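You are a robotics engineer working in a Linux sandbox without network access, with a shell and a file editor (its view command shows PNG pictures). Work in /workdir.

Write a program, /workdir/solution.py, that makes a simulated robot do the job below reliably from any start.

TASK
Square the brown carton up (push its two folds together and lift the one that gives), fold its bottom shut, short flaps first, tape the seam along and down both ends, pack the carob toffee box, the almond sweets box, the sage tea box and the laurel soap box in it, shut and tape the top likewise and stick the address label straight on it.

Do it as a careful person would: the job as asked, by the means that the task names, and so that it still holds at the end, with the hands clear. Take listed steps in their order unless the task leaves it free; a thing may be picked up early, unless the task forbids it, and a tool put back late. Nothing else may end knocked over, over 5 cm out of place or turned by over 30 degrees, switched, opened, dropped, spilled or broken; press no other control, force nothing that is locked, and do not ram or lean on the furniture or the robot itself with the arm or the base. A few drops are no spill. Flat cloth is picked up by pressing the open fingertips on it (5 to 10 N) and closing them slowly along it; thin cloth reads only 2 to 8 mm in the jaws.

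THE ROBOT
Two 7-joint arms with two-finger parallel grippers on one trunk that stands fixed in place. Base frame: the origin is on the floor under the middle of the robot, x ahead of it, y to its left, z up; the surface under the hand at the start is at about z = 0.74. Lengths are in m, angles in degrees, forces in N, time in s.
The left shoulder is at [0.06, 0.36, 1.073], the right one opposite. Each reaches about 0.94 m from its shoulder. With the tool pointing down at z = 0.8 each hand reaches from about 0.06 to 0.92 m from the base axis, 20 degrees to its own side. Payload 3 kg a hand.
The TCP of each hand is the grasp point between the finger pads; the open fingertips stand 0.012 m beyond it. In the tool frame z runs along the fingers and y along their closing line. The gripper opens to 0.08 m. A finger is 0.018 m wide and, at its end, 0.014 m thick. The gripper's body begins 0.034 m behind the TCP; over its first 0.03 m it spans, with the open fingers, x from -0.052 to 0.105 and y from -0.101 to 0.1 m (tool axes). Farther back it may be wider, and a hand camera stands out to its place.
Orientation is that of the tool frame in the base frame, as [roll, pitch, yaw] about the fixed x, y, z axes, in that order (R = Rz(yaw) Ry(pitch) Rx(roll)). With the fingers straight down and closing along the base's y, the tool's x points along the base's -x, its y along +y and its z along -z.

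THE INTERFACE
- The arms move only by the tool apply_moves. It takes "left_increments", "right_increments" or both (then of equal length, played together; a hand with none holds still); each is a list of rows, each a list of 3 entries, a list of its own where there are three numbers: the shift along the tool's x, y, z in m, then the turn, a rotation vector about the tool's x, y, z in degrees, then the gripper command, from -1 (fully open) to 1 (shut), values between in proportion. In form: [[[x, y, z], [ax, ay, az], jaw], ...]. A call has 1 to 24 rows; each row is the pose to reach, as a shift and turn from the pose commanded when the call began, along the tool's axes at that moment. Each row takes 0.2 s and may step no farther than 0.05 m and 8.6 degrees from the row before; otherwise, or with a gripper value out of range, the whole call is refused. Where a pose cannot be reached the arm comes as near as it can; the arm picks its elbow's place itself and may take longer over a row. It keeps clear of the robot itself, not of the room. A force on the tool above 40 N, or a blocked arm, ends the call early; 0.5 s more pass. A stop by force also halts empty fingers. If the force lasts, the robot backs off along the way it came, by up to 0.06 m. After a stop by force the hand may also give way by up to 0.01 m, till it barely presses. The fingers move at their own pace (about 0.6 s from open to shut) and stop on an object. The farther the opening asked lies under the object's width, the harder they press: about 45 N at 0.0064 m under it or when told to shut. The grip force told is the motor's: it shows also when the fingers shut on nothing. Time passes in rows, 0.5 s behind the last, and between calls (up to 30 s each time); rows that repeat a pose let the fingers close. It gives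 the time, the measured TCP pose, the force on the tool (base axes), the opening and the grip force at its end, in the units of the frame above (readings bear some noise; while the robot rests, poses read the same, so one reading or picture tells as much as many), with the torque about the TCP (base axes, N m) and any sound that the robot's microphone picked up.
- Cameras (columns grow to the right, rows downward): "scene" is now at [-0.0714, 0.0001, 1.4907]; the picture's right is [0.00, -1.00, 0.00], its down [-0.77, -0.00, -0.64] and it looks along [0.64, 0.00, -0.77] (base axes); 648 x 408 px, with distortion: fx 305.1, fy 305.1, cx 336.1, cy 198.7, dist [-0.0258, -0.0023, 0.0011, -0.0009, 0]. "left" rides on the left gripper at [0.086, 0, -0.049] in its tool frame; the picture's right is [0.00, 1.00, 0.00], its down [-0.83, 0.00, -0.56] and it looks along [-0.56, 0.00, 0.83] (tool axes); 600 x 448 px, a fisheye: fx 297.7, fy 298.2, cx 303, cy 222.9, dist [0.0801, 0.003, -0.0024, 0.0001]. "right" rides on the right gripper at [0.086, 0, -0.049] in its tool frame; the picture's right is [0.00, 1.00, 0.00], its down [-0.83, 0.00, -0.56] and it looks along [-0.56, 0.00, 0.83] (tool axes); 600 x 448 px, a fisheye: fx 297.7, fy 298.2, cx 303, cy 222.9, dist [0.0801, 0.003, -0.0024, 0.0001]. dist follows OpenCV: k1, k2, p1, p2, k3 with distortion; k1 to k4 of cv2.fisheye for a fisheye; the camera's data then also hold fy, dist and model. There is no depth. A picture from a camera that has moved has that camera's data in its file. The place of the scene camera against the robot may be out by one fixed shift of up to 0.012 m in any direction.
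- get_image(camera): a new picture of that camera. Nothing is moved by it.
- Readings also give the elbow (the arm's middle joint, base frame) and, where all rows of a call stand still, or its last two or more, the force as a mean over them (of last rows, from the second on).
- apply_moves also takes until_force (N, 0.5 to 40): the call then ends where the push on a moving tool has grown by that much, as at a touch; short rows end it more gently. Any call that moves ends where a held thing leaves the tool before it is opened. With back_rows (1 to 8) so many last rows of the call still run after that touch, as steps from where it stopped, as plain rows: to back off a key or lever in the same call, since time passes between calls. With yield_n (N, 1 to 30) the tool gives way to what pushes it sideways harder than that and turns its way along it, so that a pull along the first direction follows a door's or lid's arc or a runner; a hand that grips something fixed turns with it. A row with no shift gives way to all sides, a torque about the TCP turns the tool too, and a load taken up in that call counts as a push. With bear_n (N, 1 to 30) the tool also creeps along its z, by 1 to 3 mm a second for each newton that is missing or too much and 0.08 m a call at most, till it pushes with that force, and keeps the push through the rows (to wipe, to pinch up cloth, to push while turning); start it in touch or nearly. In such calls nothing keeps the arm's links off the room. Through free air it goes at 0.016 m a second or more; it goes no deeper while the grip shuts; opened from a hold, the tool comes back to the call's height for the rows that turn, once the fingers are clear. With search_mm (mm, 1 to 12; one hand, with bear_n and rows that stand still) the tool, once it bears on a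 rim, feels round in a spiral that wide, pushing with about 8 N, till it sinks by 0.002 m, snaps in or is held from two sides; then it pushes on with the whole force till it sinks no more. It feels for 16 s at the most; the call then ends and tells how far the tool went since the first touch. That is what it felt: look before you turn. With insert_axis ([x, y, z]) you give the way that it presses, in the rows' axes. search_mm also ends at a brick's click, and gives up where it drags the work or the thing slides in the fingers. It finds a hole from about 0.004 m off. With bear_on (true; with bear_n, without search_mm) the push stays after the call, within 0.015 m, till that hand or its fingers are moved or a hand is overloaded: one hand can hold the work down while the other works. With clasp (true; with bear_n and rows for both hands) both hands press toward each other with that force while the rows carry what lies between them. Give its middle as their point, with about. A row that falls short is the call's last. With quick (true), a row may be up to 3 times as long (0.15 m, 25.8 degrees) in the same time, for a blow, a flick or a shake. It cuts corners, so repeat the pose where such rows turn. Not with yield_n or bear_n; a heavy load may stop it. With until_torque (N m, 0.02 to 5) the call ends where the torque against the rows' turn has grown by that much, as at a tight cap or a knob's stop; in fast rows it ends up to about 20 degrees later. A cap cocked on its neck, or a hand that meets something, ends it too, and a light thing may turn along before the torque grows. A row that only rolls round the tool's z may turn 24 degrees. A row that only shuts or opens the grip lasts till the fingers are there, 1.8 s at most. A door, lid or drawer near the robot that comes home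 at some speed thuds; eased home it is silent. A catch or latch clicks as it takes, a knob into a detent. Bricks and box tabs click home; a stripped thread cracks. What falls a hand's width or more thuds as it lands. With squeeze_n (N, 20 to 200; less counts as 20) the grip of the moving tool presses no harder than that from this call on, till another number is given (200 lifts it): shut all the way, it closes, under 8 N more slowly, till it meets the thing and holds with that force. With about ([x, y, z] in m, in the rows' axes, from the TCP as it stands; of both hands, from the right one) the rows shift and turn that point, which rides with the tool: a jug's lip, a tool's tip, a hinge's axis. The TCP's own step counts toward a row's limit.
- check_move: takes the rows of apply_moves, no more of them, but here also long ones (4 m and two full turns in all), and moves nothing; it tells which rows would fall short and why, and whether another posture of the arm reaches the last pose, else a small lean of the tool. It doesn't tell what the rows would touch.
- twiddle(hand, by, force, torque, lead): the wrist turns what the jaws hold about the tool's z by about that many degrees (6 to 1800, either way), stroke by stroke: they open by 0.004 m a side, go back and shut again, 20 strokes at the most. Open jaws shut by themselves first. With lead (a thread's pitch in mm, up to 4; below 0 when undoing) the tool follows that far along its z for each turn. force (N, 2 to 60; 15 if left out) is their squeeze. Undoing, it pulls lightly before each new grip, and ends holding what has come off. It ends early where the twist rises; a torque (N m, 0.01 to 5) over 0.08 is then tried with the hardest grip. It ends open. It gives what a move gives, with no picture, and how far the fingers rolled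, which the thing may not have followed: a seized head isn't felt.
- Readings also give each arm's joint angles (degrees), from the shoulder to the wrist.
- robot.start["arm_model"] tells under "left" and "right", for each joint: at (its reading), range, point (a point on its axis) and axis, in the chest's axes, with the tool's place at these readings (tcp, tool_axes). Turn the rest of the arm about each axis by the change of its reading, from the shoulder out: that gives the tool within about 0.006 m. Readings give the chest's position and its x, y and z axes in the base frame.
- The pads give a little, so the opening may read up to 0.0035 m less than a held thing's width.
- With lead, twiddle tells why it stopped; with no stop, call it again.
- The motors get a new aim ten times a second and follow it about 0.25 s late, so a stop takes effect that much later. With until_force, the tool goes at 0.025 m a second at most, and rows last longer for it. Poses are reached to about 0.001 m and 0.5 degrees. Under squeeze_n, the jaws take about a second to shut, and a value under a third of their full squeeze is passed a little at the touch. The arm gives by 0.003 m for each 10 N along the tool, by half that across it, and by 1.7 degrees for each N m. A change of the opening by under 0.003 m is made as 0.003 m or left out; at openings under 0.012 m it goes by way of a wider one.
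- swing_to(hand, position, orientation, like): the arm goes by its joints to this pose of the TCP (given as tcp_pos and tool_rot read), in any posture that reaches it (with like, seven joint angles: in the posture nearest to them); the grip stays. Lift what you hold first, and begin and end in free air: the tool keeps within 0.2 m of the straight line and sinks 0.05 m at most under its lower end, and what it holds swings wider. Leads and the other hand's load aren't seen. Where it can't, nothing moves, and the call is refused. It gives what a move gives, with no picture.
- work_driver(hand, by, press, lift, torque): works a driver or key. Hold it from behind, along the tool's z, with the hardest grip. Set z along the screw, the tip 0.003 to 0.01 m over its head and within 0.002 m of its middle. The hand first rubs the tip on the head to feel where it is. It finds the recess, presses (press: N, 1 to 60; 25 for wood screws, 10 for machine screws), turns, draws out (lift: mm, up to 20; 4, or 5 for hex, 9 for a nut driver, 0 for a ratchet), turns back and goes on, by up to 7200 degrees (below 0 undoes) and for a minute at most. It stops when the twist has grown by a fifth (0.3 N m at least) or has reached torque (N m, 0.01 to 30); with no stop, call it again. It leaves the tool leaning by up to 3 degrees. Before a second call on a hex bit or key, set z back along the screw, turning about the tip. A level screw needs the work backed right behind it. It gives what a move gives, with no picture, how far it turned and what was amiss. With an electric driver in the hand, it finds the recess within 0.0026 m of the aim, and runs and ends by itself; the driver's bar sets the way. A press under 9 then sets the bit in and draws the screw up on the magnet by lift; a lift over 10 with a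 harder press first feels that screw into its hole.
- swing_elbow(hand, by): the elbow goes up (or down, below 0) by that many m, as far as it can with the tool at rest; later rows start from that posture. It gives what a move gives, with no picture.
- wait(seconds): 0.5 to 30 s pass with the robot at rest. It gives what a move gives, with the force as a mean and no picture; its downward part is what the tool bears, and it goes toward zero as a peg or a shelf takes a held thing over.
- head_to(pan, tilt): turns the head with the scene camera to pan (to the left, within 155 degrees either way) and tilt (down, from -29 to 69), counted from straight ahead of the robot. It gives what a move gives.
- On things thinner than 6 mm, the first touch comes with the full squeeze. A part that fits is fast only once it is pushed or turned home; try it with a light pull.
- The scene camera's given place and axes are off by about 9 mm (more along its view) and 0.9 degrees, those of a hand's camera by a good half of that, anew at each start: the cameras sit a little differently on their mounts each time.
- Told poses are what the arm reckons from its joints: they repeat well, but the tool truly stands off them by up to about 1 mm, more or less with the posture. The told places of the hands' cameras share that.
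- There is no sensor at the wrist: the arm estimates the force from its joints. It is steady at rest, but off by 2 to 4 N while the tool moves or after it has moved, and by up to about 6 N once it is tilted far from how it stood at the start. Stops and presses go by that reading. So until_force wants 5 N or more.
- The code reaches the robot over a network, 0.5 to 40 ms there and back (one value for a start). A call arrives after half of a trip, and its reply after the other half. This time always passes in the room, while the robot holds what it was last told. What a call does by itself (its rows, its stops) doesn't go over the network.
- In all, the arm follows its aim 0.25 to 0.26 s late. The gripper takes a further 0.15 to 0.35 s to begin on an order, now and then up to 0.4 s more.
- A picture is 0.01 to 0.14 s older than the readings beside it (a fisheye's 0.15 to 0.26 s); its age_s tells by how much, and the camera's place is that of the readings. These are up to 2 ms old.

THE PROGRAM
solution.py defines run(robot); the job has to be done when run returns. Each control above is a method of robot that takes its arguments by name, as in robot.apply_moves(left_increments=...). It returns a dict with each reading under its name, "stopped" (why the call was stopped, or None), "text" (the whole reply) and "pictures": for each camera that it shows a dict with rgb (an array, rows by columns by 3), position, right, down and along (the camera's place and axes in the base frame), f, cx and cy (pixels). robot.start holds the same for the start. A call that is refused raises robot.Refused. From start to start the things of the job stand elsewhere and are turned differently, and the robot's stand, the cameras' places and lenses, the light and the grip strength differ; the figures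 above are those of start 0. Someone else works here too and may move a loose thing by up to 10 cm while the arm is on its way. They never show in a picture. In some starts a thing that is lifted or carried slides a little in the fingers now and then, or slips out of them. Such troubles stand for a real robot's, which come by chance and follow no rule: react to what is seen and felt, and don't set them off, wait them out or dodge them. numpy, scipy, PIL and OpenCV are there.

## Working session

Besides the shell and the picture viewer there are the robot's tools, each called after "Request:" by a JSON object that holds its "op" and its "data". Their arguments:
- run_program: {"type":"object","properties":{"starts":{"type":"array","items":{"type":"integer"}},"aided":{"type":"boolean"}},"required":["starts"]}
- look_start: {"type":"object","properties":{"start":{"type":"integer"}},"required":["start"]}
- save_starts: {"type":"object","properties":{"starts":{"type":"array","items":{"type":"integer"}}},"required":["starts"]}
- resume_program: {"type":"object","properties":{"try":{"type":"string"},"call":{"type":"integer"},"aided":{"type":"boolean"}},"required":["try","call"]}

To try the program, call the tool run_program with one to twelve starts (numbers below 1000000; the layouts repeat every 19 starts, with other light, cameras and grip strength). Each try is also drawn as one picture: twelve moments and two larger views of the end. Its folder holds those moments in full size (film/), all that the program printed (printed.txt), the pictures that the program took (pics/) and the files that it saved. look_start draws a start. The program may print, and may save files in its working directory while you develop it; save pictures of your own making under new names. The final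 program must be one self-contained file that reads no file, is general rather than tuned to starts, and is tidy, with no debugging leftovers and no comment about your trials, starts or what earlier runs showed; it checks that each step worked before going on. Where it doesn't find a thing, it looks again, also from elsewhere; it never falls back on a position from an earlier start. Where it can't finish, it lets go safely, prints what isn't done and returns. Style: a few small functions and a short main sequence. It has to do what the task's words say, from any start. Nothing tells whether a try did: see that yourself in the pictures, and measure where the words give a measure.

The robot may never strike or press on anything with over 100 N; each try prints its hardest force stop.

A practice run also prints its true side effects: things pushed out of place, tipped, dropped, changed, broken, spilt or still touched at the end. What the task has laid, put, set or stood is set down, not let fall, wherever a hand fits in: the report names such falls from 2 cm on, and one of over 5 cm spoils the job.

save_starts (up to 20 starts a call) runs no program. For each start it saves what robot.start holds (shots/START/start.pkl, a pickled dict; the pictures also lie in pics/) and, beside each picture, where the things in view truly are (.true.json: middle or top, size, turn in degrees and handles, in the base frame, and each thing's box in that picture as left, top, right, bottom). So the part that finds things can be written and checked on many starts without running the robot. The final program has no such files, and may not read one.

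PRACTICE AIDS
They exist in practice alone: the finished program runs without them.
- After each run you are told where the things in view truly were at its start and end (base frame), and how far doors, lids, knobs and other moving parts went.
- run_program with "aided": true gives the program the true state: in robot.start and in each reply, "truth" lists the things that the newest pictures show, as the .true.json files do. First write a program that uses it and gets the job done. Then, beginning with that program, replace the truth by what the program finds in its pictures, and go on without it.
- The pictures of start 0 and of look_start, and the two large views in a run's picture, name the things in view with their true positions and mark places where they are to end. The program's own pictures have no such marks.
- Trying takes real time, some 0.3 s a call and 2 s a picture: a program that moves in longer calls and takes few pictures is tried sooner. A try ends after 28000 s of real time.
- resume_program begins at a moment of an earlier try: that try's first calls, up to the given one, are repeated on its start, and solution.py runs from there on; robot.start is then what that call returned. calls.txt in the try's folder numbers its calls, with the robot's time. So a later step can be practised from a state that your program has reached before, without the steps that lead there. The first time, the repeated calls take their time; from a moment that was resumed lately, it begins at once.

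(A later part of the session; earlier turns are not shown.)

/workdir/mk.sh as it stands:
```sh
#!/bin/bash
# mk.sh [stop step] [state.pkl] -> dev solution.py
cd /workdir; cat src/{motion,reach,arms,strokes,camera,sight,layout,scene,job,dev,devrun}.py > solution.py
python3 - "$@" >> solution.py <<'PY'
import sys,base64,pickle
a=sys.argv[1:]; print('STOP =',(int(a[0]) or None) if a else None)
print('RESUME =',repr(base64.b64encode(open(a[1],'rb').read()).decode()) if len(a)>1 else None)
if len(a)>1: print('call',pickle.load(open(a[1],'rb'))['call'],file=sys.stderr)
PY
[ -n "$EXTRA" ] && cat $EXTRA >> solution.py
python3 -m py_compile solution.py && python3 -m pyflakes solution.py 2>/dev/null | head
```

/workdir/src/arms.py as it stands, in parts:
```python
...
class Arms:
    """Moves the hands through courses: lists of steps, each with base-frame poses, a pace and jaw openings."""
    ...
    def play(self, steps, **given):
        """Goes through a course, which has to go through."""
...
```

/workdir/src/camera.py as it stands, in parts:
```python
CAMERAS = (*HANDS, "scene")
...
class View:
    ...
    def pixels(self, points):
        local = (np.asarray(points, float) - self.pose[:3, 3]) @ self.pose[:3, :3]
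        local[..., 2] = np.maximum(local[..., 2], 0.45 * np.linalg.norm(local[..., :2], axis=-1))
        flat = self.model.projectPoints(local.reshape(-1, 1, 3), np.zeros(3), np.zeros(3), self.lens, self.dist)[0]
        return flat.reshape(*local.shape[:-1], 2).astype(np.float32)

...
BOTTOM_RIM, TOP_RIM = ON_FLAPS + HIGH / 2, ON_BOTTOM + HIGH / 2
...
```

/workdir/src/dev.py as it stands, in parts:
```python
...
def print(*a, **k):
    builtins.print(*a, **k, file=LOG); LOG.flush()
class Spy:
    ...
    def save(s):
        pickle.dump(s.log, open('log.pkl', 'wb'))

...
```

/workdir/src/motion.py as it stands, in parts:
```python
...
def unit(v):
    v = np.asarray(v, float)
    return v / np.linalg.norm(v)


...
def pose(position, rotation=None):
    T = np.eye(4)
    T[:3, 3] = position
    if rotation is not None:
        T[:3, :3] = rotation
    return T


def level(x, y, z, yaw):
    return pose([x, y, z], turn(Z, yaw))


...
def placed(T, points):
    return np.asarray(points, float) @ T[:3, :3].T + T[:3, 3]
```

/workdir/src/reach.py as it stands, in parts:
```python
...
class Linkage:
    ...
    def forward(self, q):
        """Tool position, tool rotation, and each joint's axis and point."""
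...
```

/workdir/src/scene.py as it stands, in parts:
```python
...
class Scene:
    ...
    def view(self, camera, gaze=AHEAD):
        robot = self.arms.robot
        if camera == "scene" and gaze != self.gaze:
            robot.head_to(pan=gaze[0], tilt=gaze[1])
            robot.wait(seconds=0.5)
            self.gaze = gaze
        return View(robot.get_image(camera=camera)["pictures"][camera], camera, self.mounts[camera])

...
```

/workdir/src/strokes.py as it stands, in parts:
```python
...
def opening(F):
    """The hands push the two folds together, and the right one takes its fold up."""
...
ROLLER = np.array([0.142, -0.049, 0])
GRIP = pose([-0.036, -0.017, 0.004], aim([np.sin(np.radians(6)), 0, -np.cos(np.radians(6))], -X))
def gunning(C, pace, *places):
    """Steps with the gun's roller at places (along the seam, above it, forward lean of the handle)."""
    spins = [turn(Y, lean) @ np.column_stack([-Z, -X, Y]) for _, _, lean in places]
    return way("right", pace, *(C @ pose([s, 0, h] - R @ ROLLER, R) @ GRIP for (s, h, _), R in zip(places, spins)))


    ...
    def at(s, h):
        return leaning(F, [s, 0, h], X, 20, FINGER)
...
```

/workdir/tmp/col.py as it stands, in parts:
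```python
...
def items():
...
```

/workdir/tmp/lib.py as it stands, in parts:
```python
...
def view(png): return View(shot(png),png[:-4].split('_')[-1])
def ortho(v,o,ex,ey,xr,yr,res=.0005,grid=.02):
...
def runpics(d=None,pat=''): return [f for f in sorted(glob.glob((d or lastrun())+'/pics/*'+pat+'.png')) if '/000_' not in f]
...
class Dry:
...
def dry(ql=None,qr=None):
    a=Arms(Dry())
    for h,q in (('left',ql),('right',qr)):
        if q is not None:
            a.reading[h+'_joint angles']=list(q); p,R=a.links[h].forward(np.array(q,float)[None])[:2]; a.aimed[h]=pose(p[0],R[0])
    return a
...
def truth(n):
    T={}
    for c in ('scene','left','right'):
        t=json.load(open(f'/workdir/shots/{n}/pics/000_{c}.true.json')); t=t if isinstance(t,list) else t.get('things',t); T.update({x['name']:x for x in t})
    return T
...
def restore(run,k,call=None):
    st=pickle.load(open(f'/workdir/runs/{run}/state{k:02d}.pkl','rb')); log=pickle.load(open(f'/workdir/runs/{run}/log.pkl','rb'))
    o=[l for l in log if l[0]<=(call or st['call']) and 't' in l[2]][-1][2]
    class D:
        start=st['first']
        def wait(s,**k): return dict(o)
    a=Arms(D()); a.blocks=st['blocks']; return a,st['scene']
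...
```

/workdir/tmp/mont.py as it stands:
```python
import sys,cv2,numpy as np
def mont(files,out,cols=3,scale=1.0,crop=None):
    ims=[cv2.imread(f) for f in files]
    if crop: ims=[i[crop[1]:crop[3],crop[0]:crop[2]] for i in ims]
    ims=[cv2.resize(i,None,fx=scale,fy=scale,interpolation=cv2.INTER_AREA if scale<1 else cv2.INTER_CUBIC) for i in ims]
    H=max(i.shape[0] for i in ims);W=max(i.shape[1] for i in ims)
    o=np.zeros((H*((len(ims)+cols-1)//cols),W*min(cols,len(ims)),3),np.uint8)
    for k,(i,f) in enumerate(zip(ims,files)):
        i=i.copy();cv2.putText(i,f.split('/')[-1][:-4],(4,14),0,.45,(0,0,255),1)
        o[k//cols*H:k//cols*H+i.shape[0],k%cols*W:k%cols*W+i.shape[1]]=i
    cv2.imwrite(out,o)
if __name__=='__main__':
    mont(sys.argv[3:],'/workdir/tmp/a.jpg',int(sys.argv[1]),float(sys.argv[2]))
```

```bash
cd /workdir && cat > tmp/g1.py <<'E'
exec(open('/workdir/tmp/lib.py').read())
import sys
def inhand(run):
    log=pickle.load(open(f'runs/{run}/log.pkl','rb')); out=[]
    for n,name,o in log:
        if 't' in o and .018<o['right_gripper_width']<.04 and o['right_gripper_force']>20:
            for t in o.get('truth',[]):
                if t['name']=='red tape gun':
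                    T=pose(o['right_tcp_pos'],Rotation.from_euler('xyz',o['right_tool_rot'],degrees=True).as_matrix()); I=np.linalg.inv(T)
                    c,h=placed(I,t['centre']),placed(I,t['handles'][0]); d=c-h
                    if np.linalg.norm(c)<.1: out.append('%d%s c[%.0f %.0f %.0f] ry%.0f rz%.0f'%(n,name[0],*c*1000,np.degrees(np.arctan2(d[2],-d[0])),np.degrees(np.arctan2(d[1],-d[0]))))
    print(run,o['right_gripper_force'] if 't' in o else '',' | '.join(out))
for r in sys.argv[1:]: inhand(r)
E
python3 tmp/g1.py 060_start5 060_start10 060_start0 060_start13
```

```text
060_start5  273a c[-39 17 9] ry6 rz11 | 274a c[-40 17 9] ry6 rz10 | 275a c[-41 17 9] ry6 rz11 | 276a c[-37 17 19] ry21 rz11 | 277s c[-38 17 19] ry21 rz11 | 278a c[-39 17 19] ry20 rz11 | 279a c[-38 17 19] ry21 rz11 | 280w c[-38 17 19] ry21 rz11 | 284a c[-38 17 19] ry21 rz11 | 285a c[-38 17 18] ry21 rz11 | 286a c[-39 17 19] ry21 rz11 | 287a c[-39 18 19] ry20 rz13 | 288a c[-37 23 18] ry20 rz19 | 289a c[-41 17 19] ry20 rz11 | 290a c[-42 17 19] ry20 rz11 | 291a c[-42 17 19] ry20 rz11 | 292a c[-41 17 19] ry20 rz11 | 293a c[-41 17 19] ry20 rz11 | 294a c[-41 17 19] ry20 rz11 | 295a c[-41 18 19] ry20 rz12 | 296a c[-42 13 17] ry17 rz5 | 297a c[-41 15 17] ry17 rz9 | 298a c[-41 17 16] ry17 rz10 | 299a c[-39 17 19] ry20 rz11 | 300w c[-39 17 19] ry20 rz11 | 301a c[-39 17 20] ry20 rz11 | 302a c[-41 18 13] ry11 rz11 | 303a c[-42 17 10] ry7 rz10
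060_start10  254a c[-39 18 8] ry6 rz11 | 255a c[-36 17 29] ry6 rz11 | 256a c[-36 18 29] ry7 rz11 | 257a c[-37 17 29] ry7 rz11 | 258s c[-35 17 33] ry11 rz11 | 259a c[-35 17 33] ry11 rz11 | 260a c[-36 17 33] ry11 rz10 | 261w c[-36 17 33] ry11 rz10 | 265a c[-35 17 33] ry11 rz10 | 266a c[-36 17 33] ry11 rz11 | 267a c[-35 17 33] ry11 rz11 | 268a c[-35 18 33] ry11 rz12 | 269a c[-35 22 32] ry11 rz18 | 270a c[-38 18 33] ry12 rz11 | 271a c[-38 18 33] ry12 rz11 | 272a c[-38 18 33] ry12 rz11 | 273a c[-38 18 34] ry12 rz11 | 274a c[-38 18 34] ry12 rz11 | 275a c[-38 18 33] ry12 rz11 | 276a c[-38 19 32] ry12 rz12
060_start0  255a c[-39 17 8] ry6 rz10 | 256a c[-40 18 9] ry6 rz10 | 257a c[-40 18 8] ry6 rz10 | 258a c[-39 18 8] ry6 rz10 | 259s c[-38 17 9] ry6 rz11 | 260a c[-38 18 9] ry6 rz11 | 261a c[-39 18 9] ry6 rz11 | 262w c[-39 17 9] ry6 rz10 | 266a c[-39 18 8] ry6 rz10 | 267a c[-39 18 9] ry7 rz11 | 268a c[-39 17 9] ry6 rz11 | 269a c[-38 17 9] ry6 rz11 | 270a c[-37 20 8] ry6 rz14 | 271a c[-37 18 9] ry6 rz11 | 272a c[-38 18 8] ry6 rz11 | 273a c[-38 18 9] ry6 rz11 | 274a c[-38 18 9] ry6 rz11 | 275a c[-37 17 8] ry6 rz11 | 276a c[-37 18 8] ry6 rz12 | 277a c[-34 22 9] ry9 rz17 | 278a c[-27 30 10] ry11 rz34 | 279a c[-25 32 10] ry14 rz37
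060_start13  266a c[-29 17 7] ry6 rz10 | 267a c[-28 17 7] ry7 rz10 | 268a c[-29 18 7] ry7 rz11 | 269a c[-28 17 7] ry6 rz11 | 270a c[-29 17 7] ry6 rz10 | 271w c[-29 17 7] ry6 rz11 | 275a c[-29 17 7] ry6 rz10 | 276a c[-29 17 7] ry6 rz10 | 277a c[-28 18 7] ry6 rz11 | 278a c[-29 18 6] ry6 rz11 | 279a c[-29 17 7] ry6 rz10 | 280a c[-29 17 8] ry6 rz10 | 281a c[-29 17 7] ry6 rz11 | 282a c[-29 18 7] ry6 rz11 | 283a c[-29 18 7] ry6 rz10 | 284a c[-29 18 7] ry6 rz11 | 285a c[-29 17 7] ry6 rz11 | 286a c[-30 11 10] ry11 rz-0 | 287a c[-29 11 12] ry14 rz-1 | 288a c[-30 11 12] ry14 rz-1 | 289a c[-28 14 11] ry14 rz5 | 290a c[-26 17 14] ry19 rz10 | 291w c[-26 17 14] ry19 rz10 | 292a c[-25 17 14] ry19 rz10 | 293a c[-28 17 10] ry10 rz10 | 294a c[-28 18 8] ry8 rz11
```

```bash
cd /workdir
for s in 0 5 10 13; do ls runs/060_start$s/pics | grep right | tail -5 | tr '\n' ' '; echo; done; grep -n "pic" runs/060_start{0,5,10,13}/log.txt | grep -E "start0.*#26[345]|start5.*#28[123]|start10.*#26[234]|start13.*#27[234]" | cut -c1-60
```

```text
278_right.png 292_right.json 292_right.png 310_right.json 310_right.png 
344_right.png 349_right.json 349_right.png 354_right.json 354_right.png 
276_right.png 290_right.json 290_right.png 307_right.json 307_right.png 
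331_right.png 338_right.json 338_right.png 345_right.json 345_right.png 
runs/060_start0/log.txt:353:#263 pic left bb49.0 bw92.4 fb41
runs/060_start0/log.txt:354:#264 pic right bb49.0 bw92.4 fb4
runs/060_start0/log.txt:355:#265 pic scene bb49.0 bw92.4 fb4
runs/060_start5/log.txt:371:#281 pic left bb49.2 bw92.4 fb42
runs/060_start5/log.txt:372:#282 pic right bb49.2 bw92.4 fb4
runs/060_start5/log.txt:373:#283 pic scene bb49.2 bw92.4 fb4
runs/060_start10/log.txt:345:#262 pic left bb49.2 bw92.4 fb4
runs/060_start10/log.txt:346:#263 pic right bb49.2 bw92.4 fb
runs/060_start10/log.txt:347:#264 pic scene bb49.2 bw92.4 fb
runs/060_start13/log.txt:360:#272 pic left bb46.6 bt1.1 bw90
runs/060_start13/log.txt:361:#273 pic right bb46.6 bw90.3 fb
runs/060_start13/log.txt:362:#274 pic scene bb46.6 bw90.3 fb
```

```bash
cd /workdir && cat > tmp/g2.py <<'E'
exec(open('/workdir/tmp/lib.py').read())
def picfor(run,call):
    log=pickle.load(open(f'runs/{run}/log.pkl','rb')); k=[n for n,name,o in log if name=='get_image'].index(call)
    return runpics(f'/workdir/runs/{run}')[k]
if __name__=='__main__':
  for run,c in (('060_start0',264),('060_start5',282),('060_start10',263),('060_start13',273),('060_start5',281),('060_start5',283)): print(picfor(run,c))
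E
python3 tmp/g2.py > tmp/l.txt; cat tmp/l.txt; python3 tmp/mont.py 3 0.8 $(cat tmp/l.txt)
```

```text
/workdir/runs/060_start0/pics/292_right.png
/workdir/runs/060_start5/pics/314_right.png
/workdir/runs/060_start10/pics/290_right.png
/workdir/runs/060_start13/pics/301_right.png
/workdir/runs/060_start5/pics/313_left.png
/workdir/runs/060_start5/pics/315_scene.png
```

View /workdir/tmp/a.jpg

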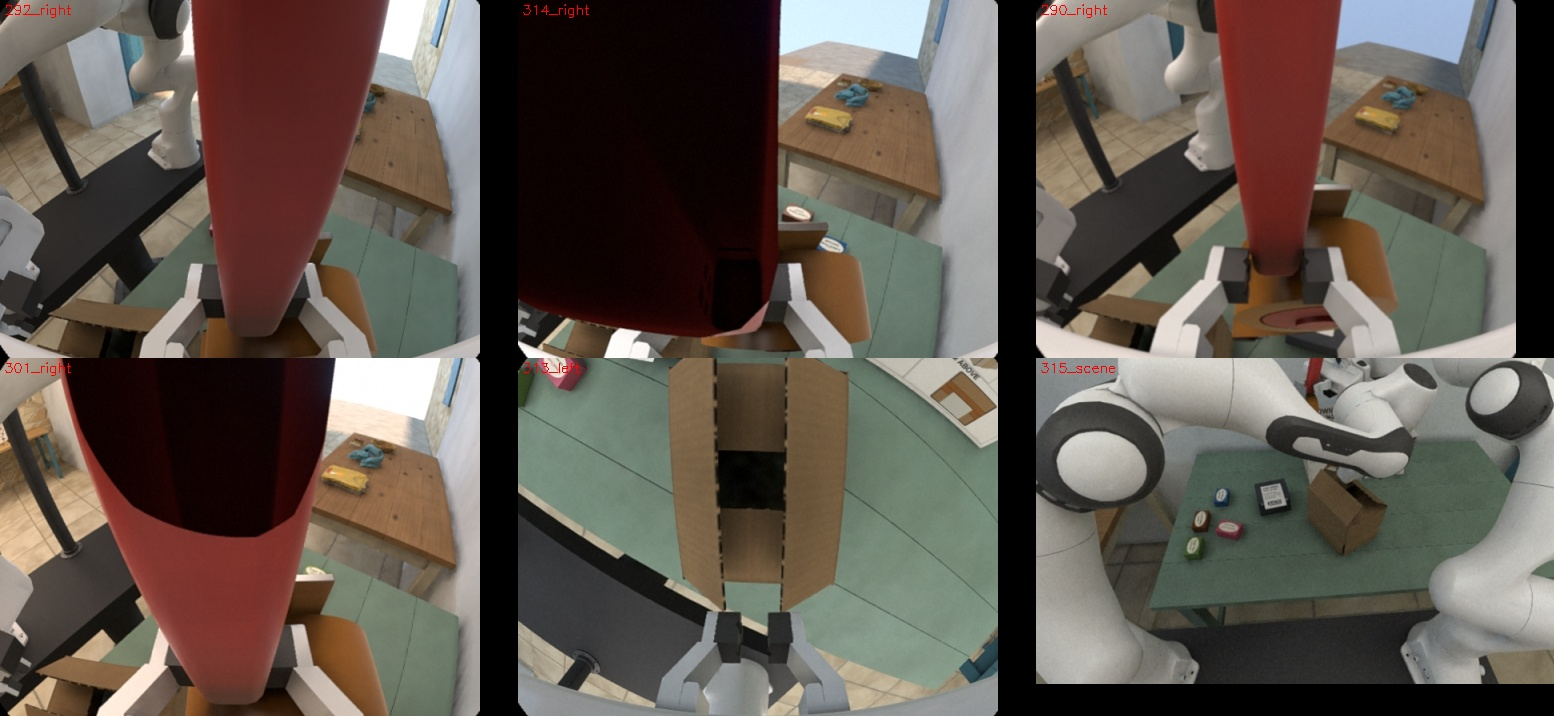

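```bash
cd /workdir && cat > tmp/g3.py <<'E'
exec(open('/workdir/tmp/lib.py').read())
best=[]
for s in range(19):
    try: T=truth(s); v=view(f'shots/{s}/pics/000_right.png')
    except Exception as e: continue
    t=T.get('red tape gun')
    if not t: continue
    G=level(*t['centre'],t['yaw']); head=placed(G,[.13,-.04,0]); px=v.pixels(head[None])[0]
    if 60<px[0]<540 and 40<px[1]<330: best.append((np.linalg.norm(head-v.pose[:3,3]),s,G,v))
best.sort(key=lambda b:b[0]); print([(round(b[0],2),b[1]) for b in best])
ims=[ortho(v,G[:3,3]+.024*Z,G[:3,0],G[:3,1],(-.03,.19),(-.1,.08),res=.00035) for _,s,G,v in best[:2]]
cv2.imwrite('tmp/a.jpg',np.hstack(ims))
E
python3 tmp/g3.py; ls runs/060_start5/film | head -20
```

```text
[(np.float64(0.36), 9), (np.float64(0.38), 2), (np.float64(0.38), 11), (np.float64(0.45), 17), (np.float64(0.46), 15), (np.float64(0.47), 5), (np.float64(0.47), 10), (np.float64(0.49), 1), (np.float64(0.53), 16)]
00_0s.png
01_29s.png
02_103s.png
03_143s.png
04_202s.png
05_251s.png
06_336s.png
07_383s.png
08_415s.png
09_465s.png
10_530s.png
11_543s.png
```

View /workdir/tmp/a.jpg

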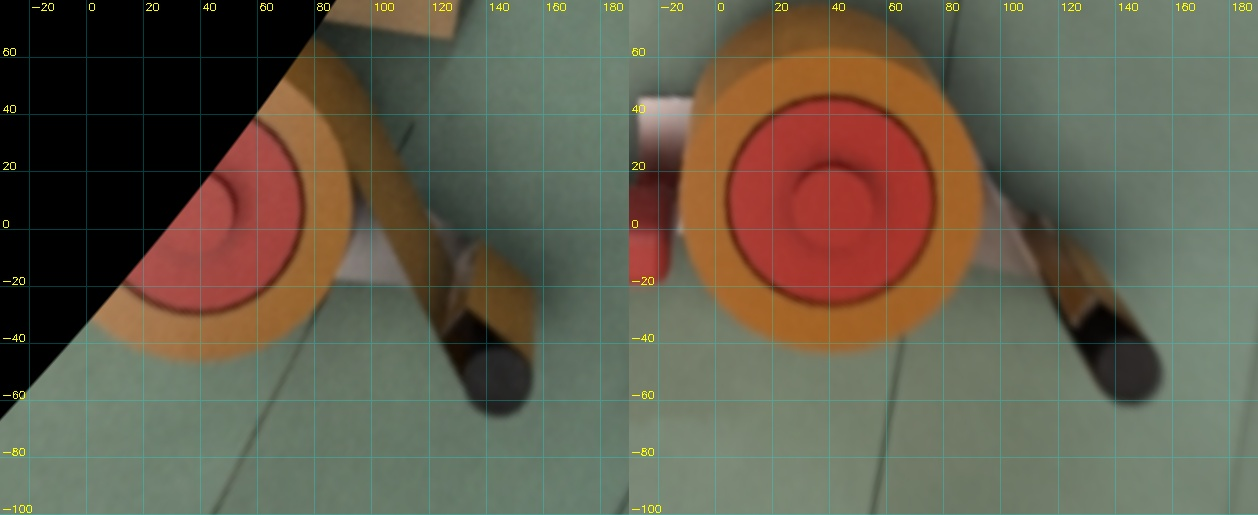

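```bash
cd /workdir && cat > tmp/g4.py <<'E'
exec(open('/workdir/tmp/lib.py').read())
import sys
def show(run,a,b):
    log=pickle.load(open(f'runs/{run}/log.pkl','rb')); C=None
    for n,name,o in log:
        if 't' in o and a<=n<=b:
            tr={t['name']:t for t in o.get('truth',[])}
            if C is None:
                w=tr['brown carton']; yaw=w['yaw']; yaw=yaw if np.cos(np.radians(yaw-215))>0 else yaw+180
                C=level(*w['centre'][:2],w['foot_top_z'][1]+.0005,yaw); T=np.array(o['left_tcp_pos']); C=C@pose([0,np.sign(placed(np.linalg.inv(C),T)[1])*.077,0])
            T=np.linalg.inv(C)@pose(o['right_tcp_pos'],Rotation.from_euler('xyz',o['right_tool_rot'],degrees=True).as_matrix())
            g=tr.get('red tape gun'); R=''
            if g:
                c,h=placed(np.linalg.inv(C),g['centre']),placed(np.linalg.inv(C),g['handles'][0]); e1=unit(c-h); y=T[:3,1]; e3=unit(np.cross(e1,y)); e2=np.cross(e3,e1); a0=np.arctan2(.017,.093)
                gx,gy=e1*np.cos(a0)-e2*np.sin(a0),e1*np.sin(a0)+e2*np.cos(a0); R=(1000*(c+.142*gx-.049*gy)).round()
            print(n,'nominal',(1000*placed(T@np.linalg.inv(GRIP),ROLLER)).round(),'true',R,'F',(np.array(o['right_force'])@C[:3,:3]).round(1),'M',(np.array(o['right_torque'])@C[:3,:3]).round(2),'w%.1f'%(1000*o['right_gripper_width']),o['right_gripper_force'],o.get('heard') or '')
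if __name__=='__main__':
  for r in sys.argv[1:]: run,a,b=r.split(':'); print(run); show(run,int(a),int(b))
E
python3 tmp/g4.py 060_start10:266:270 060_start5:285:288 060_start0:267:278 060_start13:276:287
```

```text
060_start10
266 nominal [-156.   -0.  100.] true [-156.  -38.   98.] F [ 2.6  1.3 -4.8] M [-0.08 -0.51  0.01] w21.8 29.0 
267 nominal [-120.    1.  -50.] true [-120.  -37.  -52.] F [ 1.9  0.4 -4.3] M [ 0.   -0.5   0.27] w21.8 28.5 
268 nominal [-112.    1.  -50.] true [-117.  -37.  -53.] F [-4.   1.2 -4.7] M [-0.04  0.32  0.12] w21.8 28.9 
269 nominal [-82.  -0.  10.] true [-107.  -36.    9.] F [-6.3  0.5 -0.7] M [-0.21  0.52  0.29] w24.2 28.3 
270 nominal [-75.   1.   9.] true [-78. -39.   5.] F [ 1.1  0.3 -4.3] M [-0.09 -0.38  0.19] w21.8 29.0 
060_start5
285 nominal [-156.    2.  101.] true [-156.  -44.  101.] F [ 2.1  0.5 -4.6] M [0.11 0.13 0.01] w22.0 27.5 
286 nominal [-118.    3.  -50.] true [-118.  -45.  -49.] F [ 0.5  1.3 -3.9] M [0.13 0.11 0.37] w22.0 26.9 
287 nominal [-110.    2.  -50.] true [-116.  -44.  -51.] F [-4.2 -0.3 -3.9] M [-0.12  0.87  0.01] w22.4 26.6 
288 nominal [-80.   1.  10.] true [-106.  -45.   12.] F [-2.5  0.1 -1.3] M [-0.12  0.88 -0.01] w24.7 27.3 
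060_start0
267 nominal [-151.    6.  101.] true [-153.    4.   98.] F [ 2.3 -2.4 -2.1] M [0.16 0.54 0.14] w22.1 45.2 
268 nominal [-117.    5.  -50.] true [-118.    5.  -54.] F [-0.1 -1.1  0.1] M [0.23 0.28 0.57] w22.1 45.2 
269 nominal [-111.    4.  -50.] true [-112.    3.  -53.] F [-6.3 -2.3 -2.1] M [-0.02  1.51  0.2 ] w22.1 45.0 
270 nominal [-80.   2.  15.] true [-93.   2.  13.] F [-3.1 -3.8 13.7] M [-0.23  1.42  0.16] w22.8 44.8 rip, rip
271 nominal [-75.   3.  15.] true [-78.   1.  13.] F [-1.4 -4.2 14.9] M [-0.04  0.6   0.17] w22.1 45.0 rip
272 nominal [87. -0. 15.] true [86. -1. 13.] F [-1.7 -0.5 23.9] M [0.12 0.91 0.52] w22.1 44.8 rip, rip, rip, rip
273 nominal [88. -0. 15.] true [86. -1. 13.] F [ 0.7 -3.2 23.5] M [0.4  0.9  0.23] w22.1 45.1 
274 nominal [88.  0. 15.] true [86. -1. 13.] F [ 0.8 -2.  23.5] M [0.36 0.86 0.25] w22.1 44.7 
275 nominal [88.  1. 15.] true [86. -0. 13.] F [-0.4 -1.3 22.3] M [0.3  1.04 0.12] w22.1 45.5 
276 nominal [109.  -1.  12.] true [104.  -1.  14.] F [ 1.4 -0.8  8.4] M [-0.06  1.55  0.09] w22.1 44.9 
277 nominal [108.   0.  -2.] true [93. -9. 15.] F [ 5.2 -1.7 10.5] M [0.23 1.79 0.16] w23.8 44.8 
278 nominal [101.   1. -49.] true [ 66. -15.  14.] F [ 4.9 -0.3 19.2] M [ 0.26  3.46 -0.18] w30.9 44.6 rip, rip
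060_start13
276 nominal [-163.    3.  101.] true [-163.    3.  107.] F [-4.4 -2.  -6.7] M [ 0.03 -0.42  0.43] w22.0 34.4 
277 nominal [-121.   -1.  -49.] true [-123.   -1.  -43.] F [-3.2 -2.2 -7.4] M [-0.15 -0.32  0.2 ] w22.0 33.8 
278 nominal [-114.   -1.  -51.] true [-117.   -1.  -45.] F [-8.7 -2.1 -6.1] M [-0.03  0.62  0.18] w22.1 34.0 rip
279 nominal [-76.  -0.   9.] true [-75.  -1.  15.] F [-2.6 -4.9 -7.1] M [-0.1  -0.35  0.26] w22.0 33.8 rip
280 nominal [-76.   1.  10.] true [-75.  -1.  16.] F [-3.  -4.3 -1.3] M [-0.01 -0.27  0.25] w22.0 33.5 rip
281 nominal [88.  2. 10.] true [88.  2. 16.] F [-3.7 -2.2  1.9] M [ 0.01 -0.13  0.29] w22.0 34.3 rip, rip, rip, rip
282 nominal [89.  2. 10.] true [88.  2. 16.] F [-3.5 -2.9  2.8] M [ 0.21 -0.31  0.42] w22.0 34.1 
283 nominal [89.  2. 10.] true [90.  1. 16.] F [-3.  -2.4  2.8] M [ 0.17 -0.29  0.31] w22.0 33.7 
284 nominal [89.  2. 10.] true [88.  2. 16.] F [-2.9 -2.1  2.3] M [ 0.24 -0.26  0.29] w22.0 34.4 
285 nominal [112.   2.   5.] true [116.   2.  10.] F [-2.9 -2.7 -5. ] M [ 0.2  -0.46  0.27] w22.0 34.1 
286 nominal [112.   1. -11.] true [144. -13. -26.] F [-3.3  0.4 -3.1] M [-0.2  -0.78  0.38] w24.7 33.8 
287 nominal [110.   2. -66.] true [145. -21. -81.] F [-0.9 -1.6 -5.4] M [ 0.19 -0.36  0.12] w24.8 33.8 snap
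```

```bash
cd /workdir && cat > tmp/x2.py <<'E'
def true_rim(spy, arms):
    w = spy.truth['brown carton']; yaw = w['yaw']; yaw = yaw if np.cos(np.radians(yaw - 215)) > 0 else yaw + 180
    C = level(*w['centre'][:2], BOTTOM_RIM if w['centre'][2] > .83 else TOP_RIM, yaw)
    return C @ pose([0, np.sign(placed(np.linalg.inv(C), arms.at('left')[:3, 3])[1]) * .077, 0])
def run(robot):
    global SPY
    SPY = spy = Spy(robot); spy.start = spy.first; spy.verbose = False
    arms = Arms(spy); arms.opening.update(right=0, left=.064); C = true_rim(spy, arms)
    def tell(tag):
        o = arms.reading; T = np.linalg.inv(C) @ arms.at('right')
        print(spy.n, tag, (1000 * placed(T @ np.linalg.inv(GRIP), ROLLER)).round(), 'F', (np.array(o['right_force']) @ C[:3, :3]).round(1), 'M%.2f' % (np.array(o['right_torque']) @ C[:3, 1]), 'w%.1f' % (1000 * o['right_gripper_width']), o.get('heard') or '')
    def go(*p, pace=.004):
        arms.play(gunning(C, pace, *p)); tell(p[-1])
    try:
        go((-.13, -.05, 0), (-.13, -.06, -40), pace=.012); go((-.119, -.06, -40))
        for k in range(10):
            s = -.1165 + .001 * k; h = -.06 + .005 * k
            go((s, h, -40), (s, h + .005, -40))
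        go((-.109, 0, -30)); go((-.112, .012, -15), (-.105, .019, -5), (-.09, .019, 0))
        for h in (.016, .014, .012, .01): go((-.09, h, 0))
        go((-.06, .01, 0))
        for c in CAMERAS: spy.get_image(camera=c)
    except Exception: print(traceback.format_exc())
    spy.save()
E
EXTRA=tmp/x2.py ./mk.sh
```

```text
(no output)
```

Request:
{"op": "resume_program", "data": {"try": "060_start10", "call": 267, "aided": true}}

```text
start 10: the program ran to its end; ended at 447 s after 2 calls; force stops 0; side effects: pp carton back bottom is still touched; pp carton front bottom is still touched; pp gun is still touched; picture: runs/061_start10/film.png
truly, at the start (base frame, m): brown carton middle [0.416, -0.182, 0.742], turned -20.0 degrees; carob toffee box middle [0.502, 0.068, 0.756], turned -11.0 degrees; brown carton inside top [0.403, -0.219, 0.818], turned -20.0 degrees; almond sweets box middle [0.393, 0.173, 0.758], turned -2.0 degrees; sage tea box middle [0.381, 0.028, 0.76], turned -57.0 degrees; laurel soap box middle [0.513, 0.166, 0.755], turned 71.0 degrees; address label middle [0.631, 0.048, 0.815], turned -74.0 degrees; brown carton back bottom flap middle [0.528, -0.313, 0.751], turned to 0.0 degrees (shut 90.0, open 0.0); brown carton front bottom flap middle [0.387, -0.261, 0.742], turned to 0.0 degrees (shut 90.0, open 0.0); label feeder middle [0.656, 0.055, 0.777], turned -74.0 degrees; brown carton left bottom flap middle [0.365, -0.248, 0.748], turned to 0.0 degrees (shut 90.0, open 0.0); brown carton back wall middle [0.557, -0.234, 0.751], turned to 178.0 degrees (shut 90.0, open 0.0); brown carton left wall middle [0.393, -0.173, 0.748], turned to 2.0 degrees (shut 90.0, open 0.0); brown carton left top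 flap middle [0.421, -0.098, 0.748], turned to 0.0 degrees (shut 90.0, open 0.0); brown carton front top flap middle [0.446, -0.103, 0.742], turned to 0.0 degrees (shut 90.0, open 0.0); red tape gun middle [0.479, -0.515, 0.769], turned -4.0 degrees
truly, at the end (base frame, m): brown carton middle [0.447, -0.124, 0.861], turned -145.0 degrees; carob toffee box middle [0.482, 0.401, 0.756], turned 0.0 degrees; brown carton inside top [0.492, -0.187, 0.901], turned -145.0 degrees; almond sweets box middle [0.581, 0.281, 0.758], turned 0.0 degrees; sage tea box middle [0.462, 0.281, 0.76], turned 0.0 degrees; laurel soap box middle [0.513, 0.166, 0.755], turned 71.0 degrees; address label middle [0.631, 0.048, 0.815], turned -74.0 degrees; brown carton right bottom flap middle [0.438, -0.226, 0.903], turned to 89.7 degrees (shut 90.0, open 0.0); brown carton back bottom flap middle [0.509, -0.222, 0.907], turned to 89.6 degrees (shut 90.0, open 0.0); brown carton front bottom flap middle [0.469, -0.155, 0.907], turned to 90.0 degrees (shut 90.0, open 0.0); red tape gun middle [0.676, -0.03, 0.932], turned -149.0 degrees; brown carton right wall middle [0.406, -0.247, 0.861], turned to 87.5 degrees (shut 90.0, open 0.0); brown carton back wall middle [0.531, -0.253, 0.861], turned to 92.5 degrees (shut 90.0, open 0.0); brown carton left bottom flap middle [0.54, -0.15, 0.903], turned to 89.7 degrees (shut 90.0, open 0.0); brown carton right top flap middle [0.406, -0.247, 0.782], turned to -0.1 degrees (shut 90.0, open 0.0); brown carton left wall middle [0.572, -0.13, 0.861], turned to 87.5 degrees (shut 90.0, open 0.0)
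truly, parts that move: brown carton back bottom flap turns from 90 (shut) to 0 (open) degrees: 0 at the start, -45.5 to 90.3 on the way, 89.6 at the end; brown carton front bottom flap turns from 90 (shut) to 0 (open) degrees: 0 at the start, -45.1 to 90.3 on the way, 90 at the end; brown carton left bottom flap turns from 90 (shut) to 0 (open) degrees: 0 at the start, -0.2 to 106.2 on the way, 89.7 at the end; brown carton back wall turns from 90 (shut) to 0 (open) degrees: 178 at the start, 45.8 to 178 on the way, 92.5 at the end; brown carton left wall turns from 90 (shut) to 0 (open) degrees: 2 at the start, 2 to 134.2 on the way, 87.5 at the end; brown carton left top flap turns from 90 (shut) to 0 (open) degrees: 0 at the start, 0 to 0.3 on the way, 0.3 at the end; brown carton front top flap turns from 90 (shut) to 0 (open) degrees: 0 at the start, -1.5 to 2.5 on the way, 0.7 at the end; brown carton back top flap turns from 90 (shut) to 0 (open) degrees: 0 at the start, 0 to 5.7 on the way, 1.8 at the end
```

```bash
cd /workdir && cat runs/061_start10/log.txt | cut -c1-250
```

```text
Traceback (most recent call last):
  File "solution.py", line 1550, in run
    go((-.13, -.05, 0), (-.13, -.06, -40), pace=.012); go((-.119, -.06, -40))
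    ~~^^^^^^^^^^^^^^^^^^^^^^^^^^^^^^^^^^^^^^^^^^^^^^^
  File "solution.py", line 1548, in go
    arms.play(gunning(C, pace, *p)); tell(p[-1])
    ~~~~~~~~~^^^^^^^^^^^^^^^^^^^^^^
  File "solution.py", line 287, in play
    raise Failed(f"a move was stopped ({stopped})")
<run_path>.Failed: a move was stopped (fell short)
```

```bash
cd /workdir && cat > tmp/g5.py <<'E'
exec(open('/workdir/tmp/lib.py').read())
for run,calls in (('060_start13',(285,286,287,288)),('060_start0',(276,277,278)),('060_start5',(294,295,296)),('061_start10',(2,))):
    log=pickle.load(open(f'runs/{run}/log.pkl','rb')); L=dry().links['right']
    for n,name,o in log:
        if n in calls:
            q=np.array(o['right_joint angles']); p,R,ax,pt=L.forward(q[None]); T=pose(p[0],R[0]); G=T@np.linalg.inv(GRIP)
            H=placed(G,[[x,-.017,0] for x in np.linspace(-.1535,-.05,12)]); S,E,U=pt[0,1],pt[0,3],pt[0,2]
            def d(A,B):
                t=np.clip((H-A)@(B-A)/((B-A)@(B-A)),0,1); D=np.linalg.norm(H-A-t[:,None]*(B-A),axis=1); k=D.argmin(); return '%.3f t%.2f k%d'%(D[k],t[k],k)
            print(run,n,q.round(),'S-E',d(S,E),'S-U',d(S,U),'side%.3f'%((H[0]-S)@ax[0,1]))
E
python3 tmp/g5.py
```

```text
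060_start13 285 [-79. -16.  57. 148.  44. 126. -30.] S-E 0.153 t0.30 k0 S-U 0.172 t0.19 k0 side0.168
060_start13 286 [-80.  -9.  56. 151.  40. 119. -39.] S-E 0.138 t0.16 k0 S-U 0.147 t0.06 k0 side0.143
060_start13 287 [-79.   6.  55. 152.  35. 104. -37.] S-E 0.148 t0.01 k0 S-U 0.148 t0.00 k0 side0.140
060_start13 288 [-76.   2.  57. 149.  41. 108. -20.] S-E 0.181 t0.18 k0 S-U 0.190 t0.05 k0 side0.189
060_start0 276 [-86. -12.  58. 145.  40. 125. -32.] S-E 0.158 t0.30 k0 S-U 0.177 t0.18 k0 side0.171
060_start0 277 [-87.  -5.  56. 148.  36. 118. -42.] S-E 0.145 t0.16 k0 S-U 0.153 t0.05 k0 side0.145
060_start0 278 [-90.  11.  59. 149.  31. 104. -40.] S-E 0.156 t0.02 k0 S-U 0.156 t0.00 k0 side0.145
060_start5 294 [-52. -14.  29. 153.  48. 119. -24.] S-E 0.159 t0.25 k0 S-U 0.173 t0.15 k0 side0.150
060_start5 295 [-52. -10.  27. 156.  44. 115. -38.] S-E 0.132 t0.11 k0 S-U 0.137 t0.02 k0 side0.118
060_start5 296 [-51.   1.  28. 156.  42. 104. -39.] S-E 0.143 t0.00 k0 S-U 0.143 t0.00 k0 side0.120
061_start10 2 [-17.  85.  68.  48.  12.  98. 109.] S-E 0.469 t1.00 k11 S-U 0.545 t1.00 k11 side0.533
```

```bash
cd /workdir && python3 - <<'E'
s=open('tmp/x2.py').read()
i=s.index("        go((-.13, -.05, 0)"); j=s.index("        for c in CAMERAS")
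s=s[:i]+'''        go((-.125, -.07, 0)); go((-.119, -.07, 0))
        for k in range(10):
            s = -.1165 + .001 * k; h = -.07 + .007 * k
            go((s, h, 0), (s, h + .007, 0))
        go((-.112, .012, 0), (-.105, .021, 0), (-.09, .021, 0))
        for h in (.018, .016, .014, .012): go((-.09, h, 0))
        go((-.06, .012, 0))
'''+s[j:]
open('tmp/x2.py','w').write(s)
E
EXTRA=tmp/x2.py ./mk.sh
```

```text
(no output)
```

Request:
{"op": "resume_program", "data": {"try": "060_start0", "call": 268, "aided": true}}

```text
start 0: the program ran to its end; ended at 475 s after 22 calls; force stops 0; side effects: pp carton back bottom is still touched; pp carton front bottom is still touched; pp gun is still touched; picture: runs/062_start0/film.png
truly, at the start (base frame, m): brown carton middle [0.557, -0.233, 0.742], turned -113.0 degrees; carob toffee box middle [0.452, -0.058, 0.756], turned -88.0 degrees; brown carton inside top [0.52, -0.218, 0.818], turned -113.0 degrees; almond sweets box middle [0.396, 0.173, 0.758], turned 113.0 degrees; sage tea box middle [0.393, 0.041, 0.76], turned 93.0 degrees; laurel soap box middle [0.5, 0.209, 0.755], turned 101.0 degrees; address label middle [0.648, 0.0, 0.815], turned -116.0 degrees; brown carton back top flap middle [0.576, -0.404, 0.751], turned to 0.0 degrees (shut 90.0, open 0.0); brown carton back wall middle [0.499, -0.371, 0.751], turned to 178.0 degrees (shut 90.0, open 0.0); brown carton front top flap middle [0.634, -0.266, 0.742], turned to 0.0 degrees (shut 90.0, open 0.0); brown carton left top flap middle [0.64, -0.241, 0.748], turned to 0.0 degrees (shut 90.0, open 0.0); brown carton back bottom flap middle [0.421, -0.339, 0.751], turned to 0.0 degrees (shut 90.0, open 0.0);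 label feeder middle [0.671, -0.011, 0.777], turned -116.0 degrees; brown carton left wall middle [0.567, -0.21, 0.748], turned to 2.0 degrees (shut 90.0, open 0.0); brown carton front bottom flap middle [0.48, -0.2, 0.742], turned to 0.0 degrees (shut 90.0, open 0.0); brown carton left bottom flap middle [0.493, -0.179, 0.748], turned to 0.0 degrees (shut 90.0, open 0.0)
truly, at the end (base frame, m): brown carton middle [0.448, -0.149, 0.861], turned -146.0 degrees; carob toffee box middle [0.44, 0.32, 0.756], turned 0.0 degrees; brown carton inside top [0.491, -0.213, 0.901], turned -146.0 degrees; almond sweets box middle [0.396, 0.173, 0.758], turned 113.0 degrees; sage tea box middle [0.622, 0.2, 0.76], turned -180.0 degrees; laurel soap box middle [0.5, 0.209, 0.755], turned 101.0 degrees; address label middle [0.648, 0.0, 0.815], turned -116.0 degrees; brown carton right bottom flap middle [0.436, -0.251, 0.903], turned to 90.0 degrees (shut 90.0, open 0.0); red tape gun middle [0.582, -0.15, 1.062], turned 155.0 degrees; brown carton back bottom flap middle [0.507, -0.248, 0.907], turned to 90.3 degrees (shut 90.0, open 0.0); brown carton right wall middle [0.404, -0.271, 0.861], turned to 87.4 degrees (shut 90.0, open 0.0); brown carton front bottom flap middle [0.47, -0.181, 0.907], turned to 90.3 degrees (shut 90.0, open 0.0); brown carton back wall middle [0.528, -0.28, 0.861], turned to 92.6 degrees (shut 90.0, open 0.0); brown carton left bottom flap middle [0.54, -0.178, 0.903], turned to 90.0 degrees (shut 90.0, open 0.0); brown carton right top flap middle [0.404, -0.271, 0.782], turned to -0.0 degrees (shut 90.0, open 0.0); brown carton left wall middle [0.573, -0.158, 0.861], turned to 87.4 degrees (shut 90.0, open 0.0)
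truly, parts that move: brown carton back top flap turns from 90 (shut) to 0 (open) degrees: 0 at the start, 0 to 6.6 on the way, 1.4 at the end; brown carton back wall turns from 90 (shut) to 0 (open) degrees: 178 at the start, 46 to 178 on the way, 92.6 at the end; brown carton front top flap turns from 90 (shut) to 0 (open) degrees: 0 at the start, -2.6 to 0.8 on the way, 0.4 at the end; brown carton left top flap turns from 90 (shut) to 0 (open) degrees: 0 at the start, 0 to 0 on the way, -0 at the end; brown carton back bottom flap turns from 90 (shut) to 0 (open) degrees: 0 at the start, -45.7 to 90.3 on the way, 90.3 at the end; brown carton left wall turns from 90 (shut) to 0 (open) degrees: 2 at the start, 2 to 134 on the way, 87.4 at the end; brown carton front bottom flap turns from 90 (shut) to 0 (open) degrees: 0 at the start, -45 to 90.3 on the way, 90.3 at the end; brown carton left bottom flap turns from 90 (shut) to 0 (open) degrees: 0 at the start, 0 to 107.3 on the way, 90 at the end
```

```bash
cd /workdir && cat runs/062_start0/log.txt | cut -c1-250
```

```text
2 (-0.125, -0.07, 0) [-125.   -1.  -70.] F [ 0.6 -1.8 -0.2] M0.40 w22.1 
3 (-0.119, -0.07, 0) [-120.   -1.  -70.] F [ 0.8 -2.2 -1.5] M0.17 w22.1 
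4 (-0.1165, -0.063, 0) [-117.   -1.  -64.] F [ 2.3 -2.4 -3. ] M0.48 w22.1 
5 (-0.1155, -0.056, 0) [-116.   -0.  -57.] F [ 3.5 -2.7 -3.8] M0.36 w22.1 
6 (-0.1145, -0.04900000000000001, 0) [-115.   -1.  -50.] F [ 2.3 -1.2 -1.8] M0.33 w22.1 
7 (-0.1135, -0.042, 0) [-115.   -1.  -42.] F [ 2.2 -1.5 -3.5] M0.27 w22.1 
8 (-0.1125, -0.03500000000000001, 0) [-114.   -2.  -35.] F [ 0.9 -1.4 -4.6] M0.32 w22.1 
9 (-0.1115, -0.028000000000000004, 0) [-114.   -1.  -28.] F [ 1.5 -1.6 -3.7] M0.35 w22.1 
10 (-0.1105, -0.021000000000000005, 0) [-114.   -0.  -21.] F [-0.7 -0.7 -3.9] M0.67 w22.1 
11 (-0.1095, -0.014000000000000005, 0) [-113.   -1.  -14.] F [-1.6 -0.2 -3.5] M1.03 w22.1 
12 (-0.10850000000000001, -0.007000000000000005, 0) [-113.   -1.   -7.] F [-0.5 -1.8 -4. ] M1.04 w22.1 
13 (-0.10750000000000001, -6.071532165918825e-18, 0) [-112.   -1.   -1.] F [-0.9 -2.8 -3.5] M1.21 w22.1 
14 (-0.09, 0.021, 0) [-90.  -1.  21.] F [ 1.1 -2.3 -3.3] M0.38 w22.1 
15 (-0.09, 0.018, 0) [-90.  -1.  18.] F [ 1.8 -2.7 -2.4] M0.38 w22.1 
16 (-0.09, 0.016, 0) [-90.  -1.  17.] F [ 2.6 -1.5 -1.6] M0.36 w22.1 
17 (-0.09, 0.014, 0) [-90.  -1.  16.] F [ 1.8 -2.1  5.9] M0.22 w22.1 rip
18 (-0.09, 0.012, 0) [-90.  -1.  16.] F [ 1.1 -0.5 10.8] M0.17 w22.1 
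19 (-0.06, 0.012, 0) [-61.  -1.  16.] F [-0.2 -0.7 13.4] M0.15 w22.1 rip
```

```bash
cd /workdir && ls runs/060_start13/pics | grep png | tail -12 | tr '\n' ' '; python3 - <<'E'
import cv2,numpy as np
a=cv2.imread('runs/060_start13/film.png'); print(a.shape)
E
python3 tmp/mont.py 3 0.85 $(ls runs/060_start13/pics/*.png | tail -9 | head -6)
```

```text
301_right.png 302_scene.png 329_right.png 330_left.png 331_right.png 332_scene.png 337_left.png 338_right.png 339_scene.png 344_left.png 345_right.png 346_scene.png (1000, 1280, 3)
```

View /workdir/tmp/a.jpg

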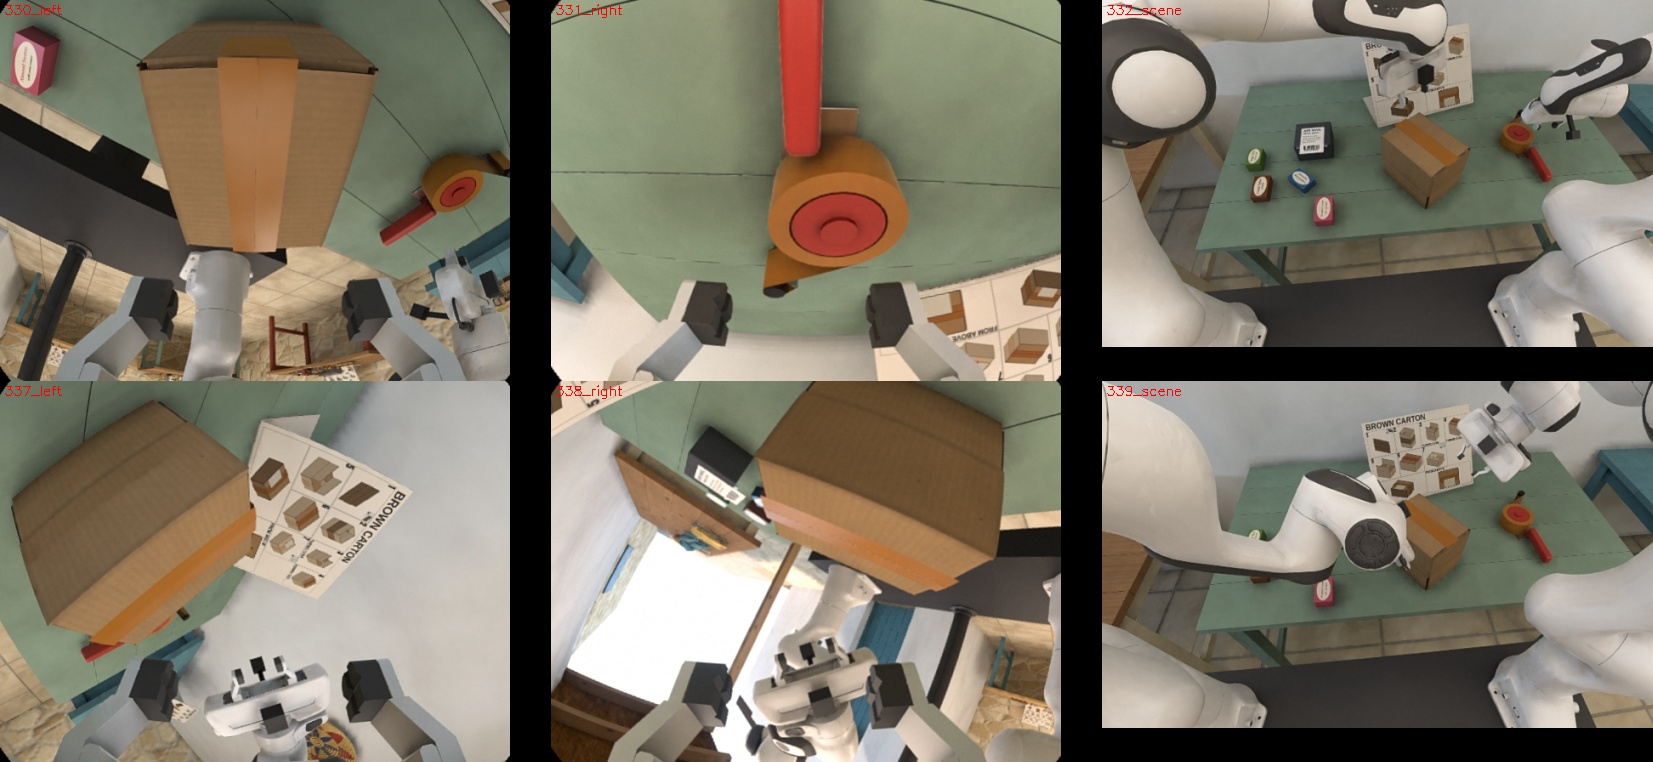

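```bash
cd /workdir && python3 - <<'E'
import pickle,glob,collections
D=collections.defaultdict(lambda:[0,0])
for f in glob.glob('runs/*/log.pkl'):
    s=f.split('start')[1].split('/')[0]
    try: log=pickle.load(open(f,'rb'))
    except Exception: continue
    for n,name,o in log:
        if 'left_gripper_force' in o: D[s]=[max(D[s][0],o['left_gripper_force']),max(D[s][1],o['right_gripper_force'])]
print({k:v for k,v in D.items() if max(v)>22})
E
```

```text
{'4': [41.5, 41.7], '3': [0.2, 24.5], '2': [18.4, 31.5], '10': [17.8, 30.0], '0': [18.9, 45.8], '5': [18.4, 27.6], '13': [22.0, 34.8]}
```

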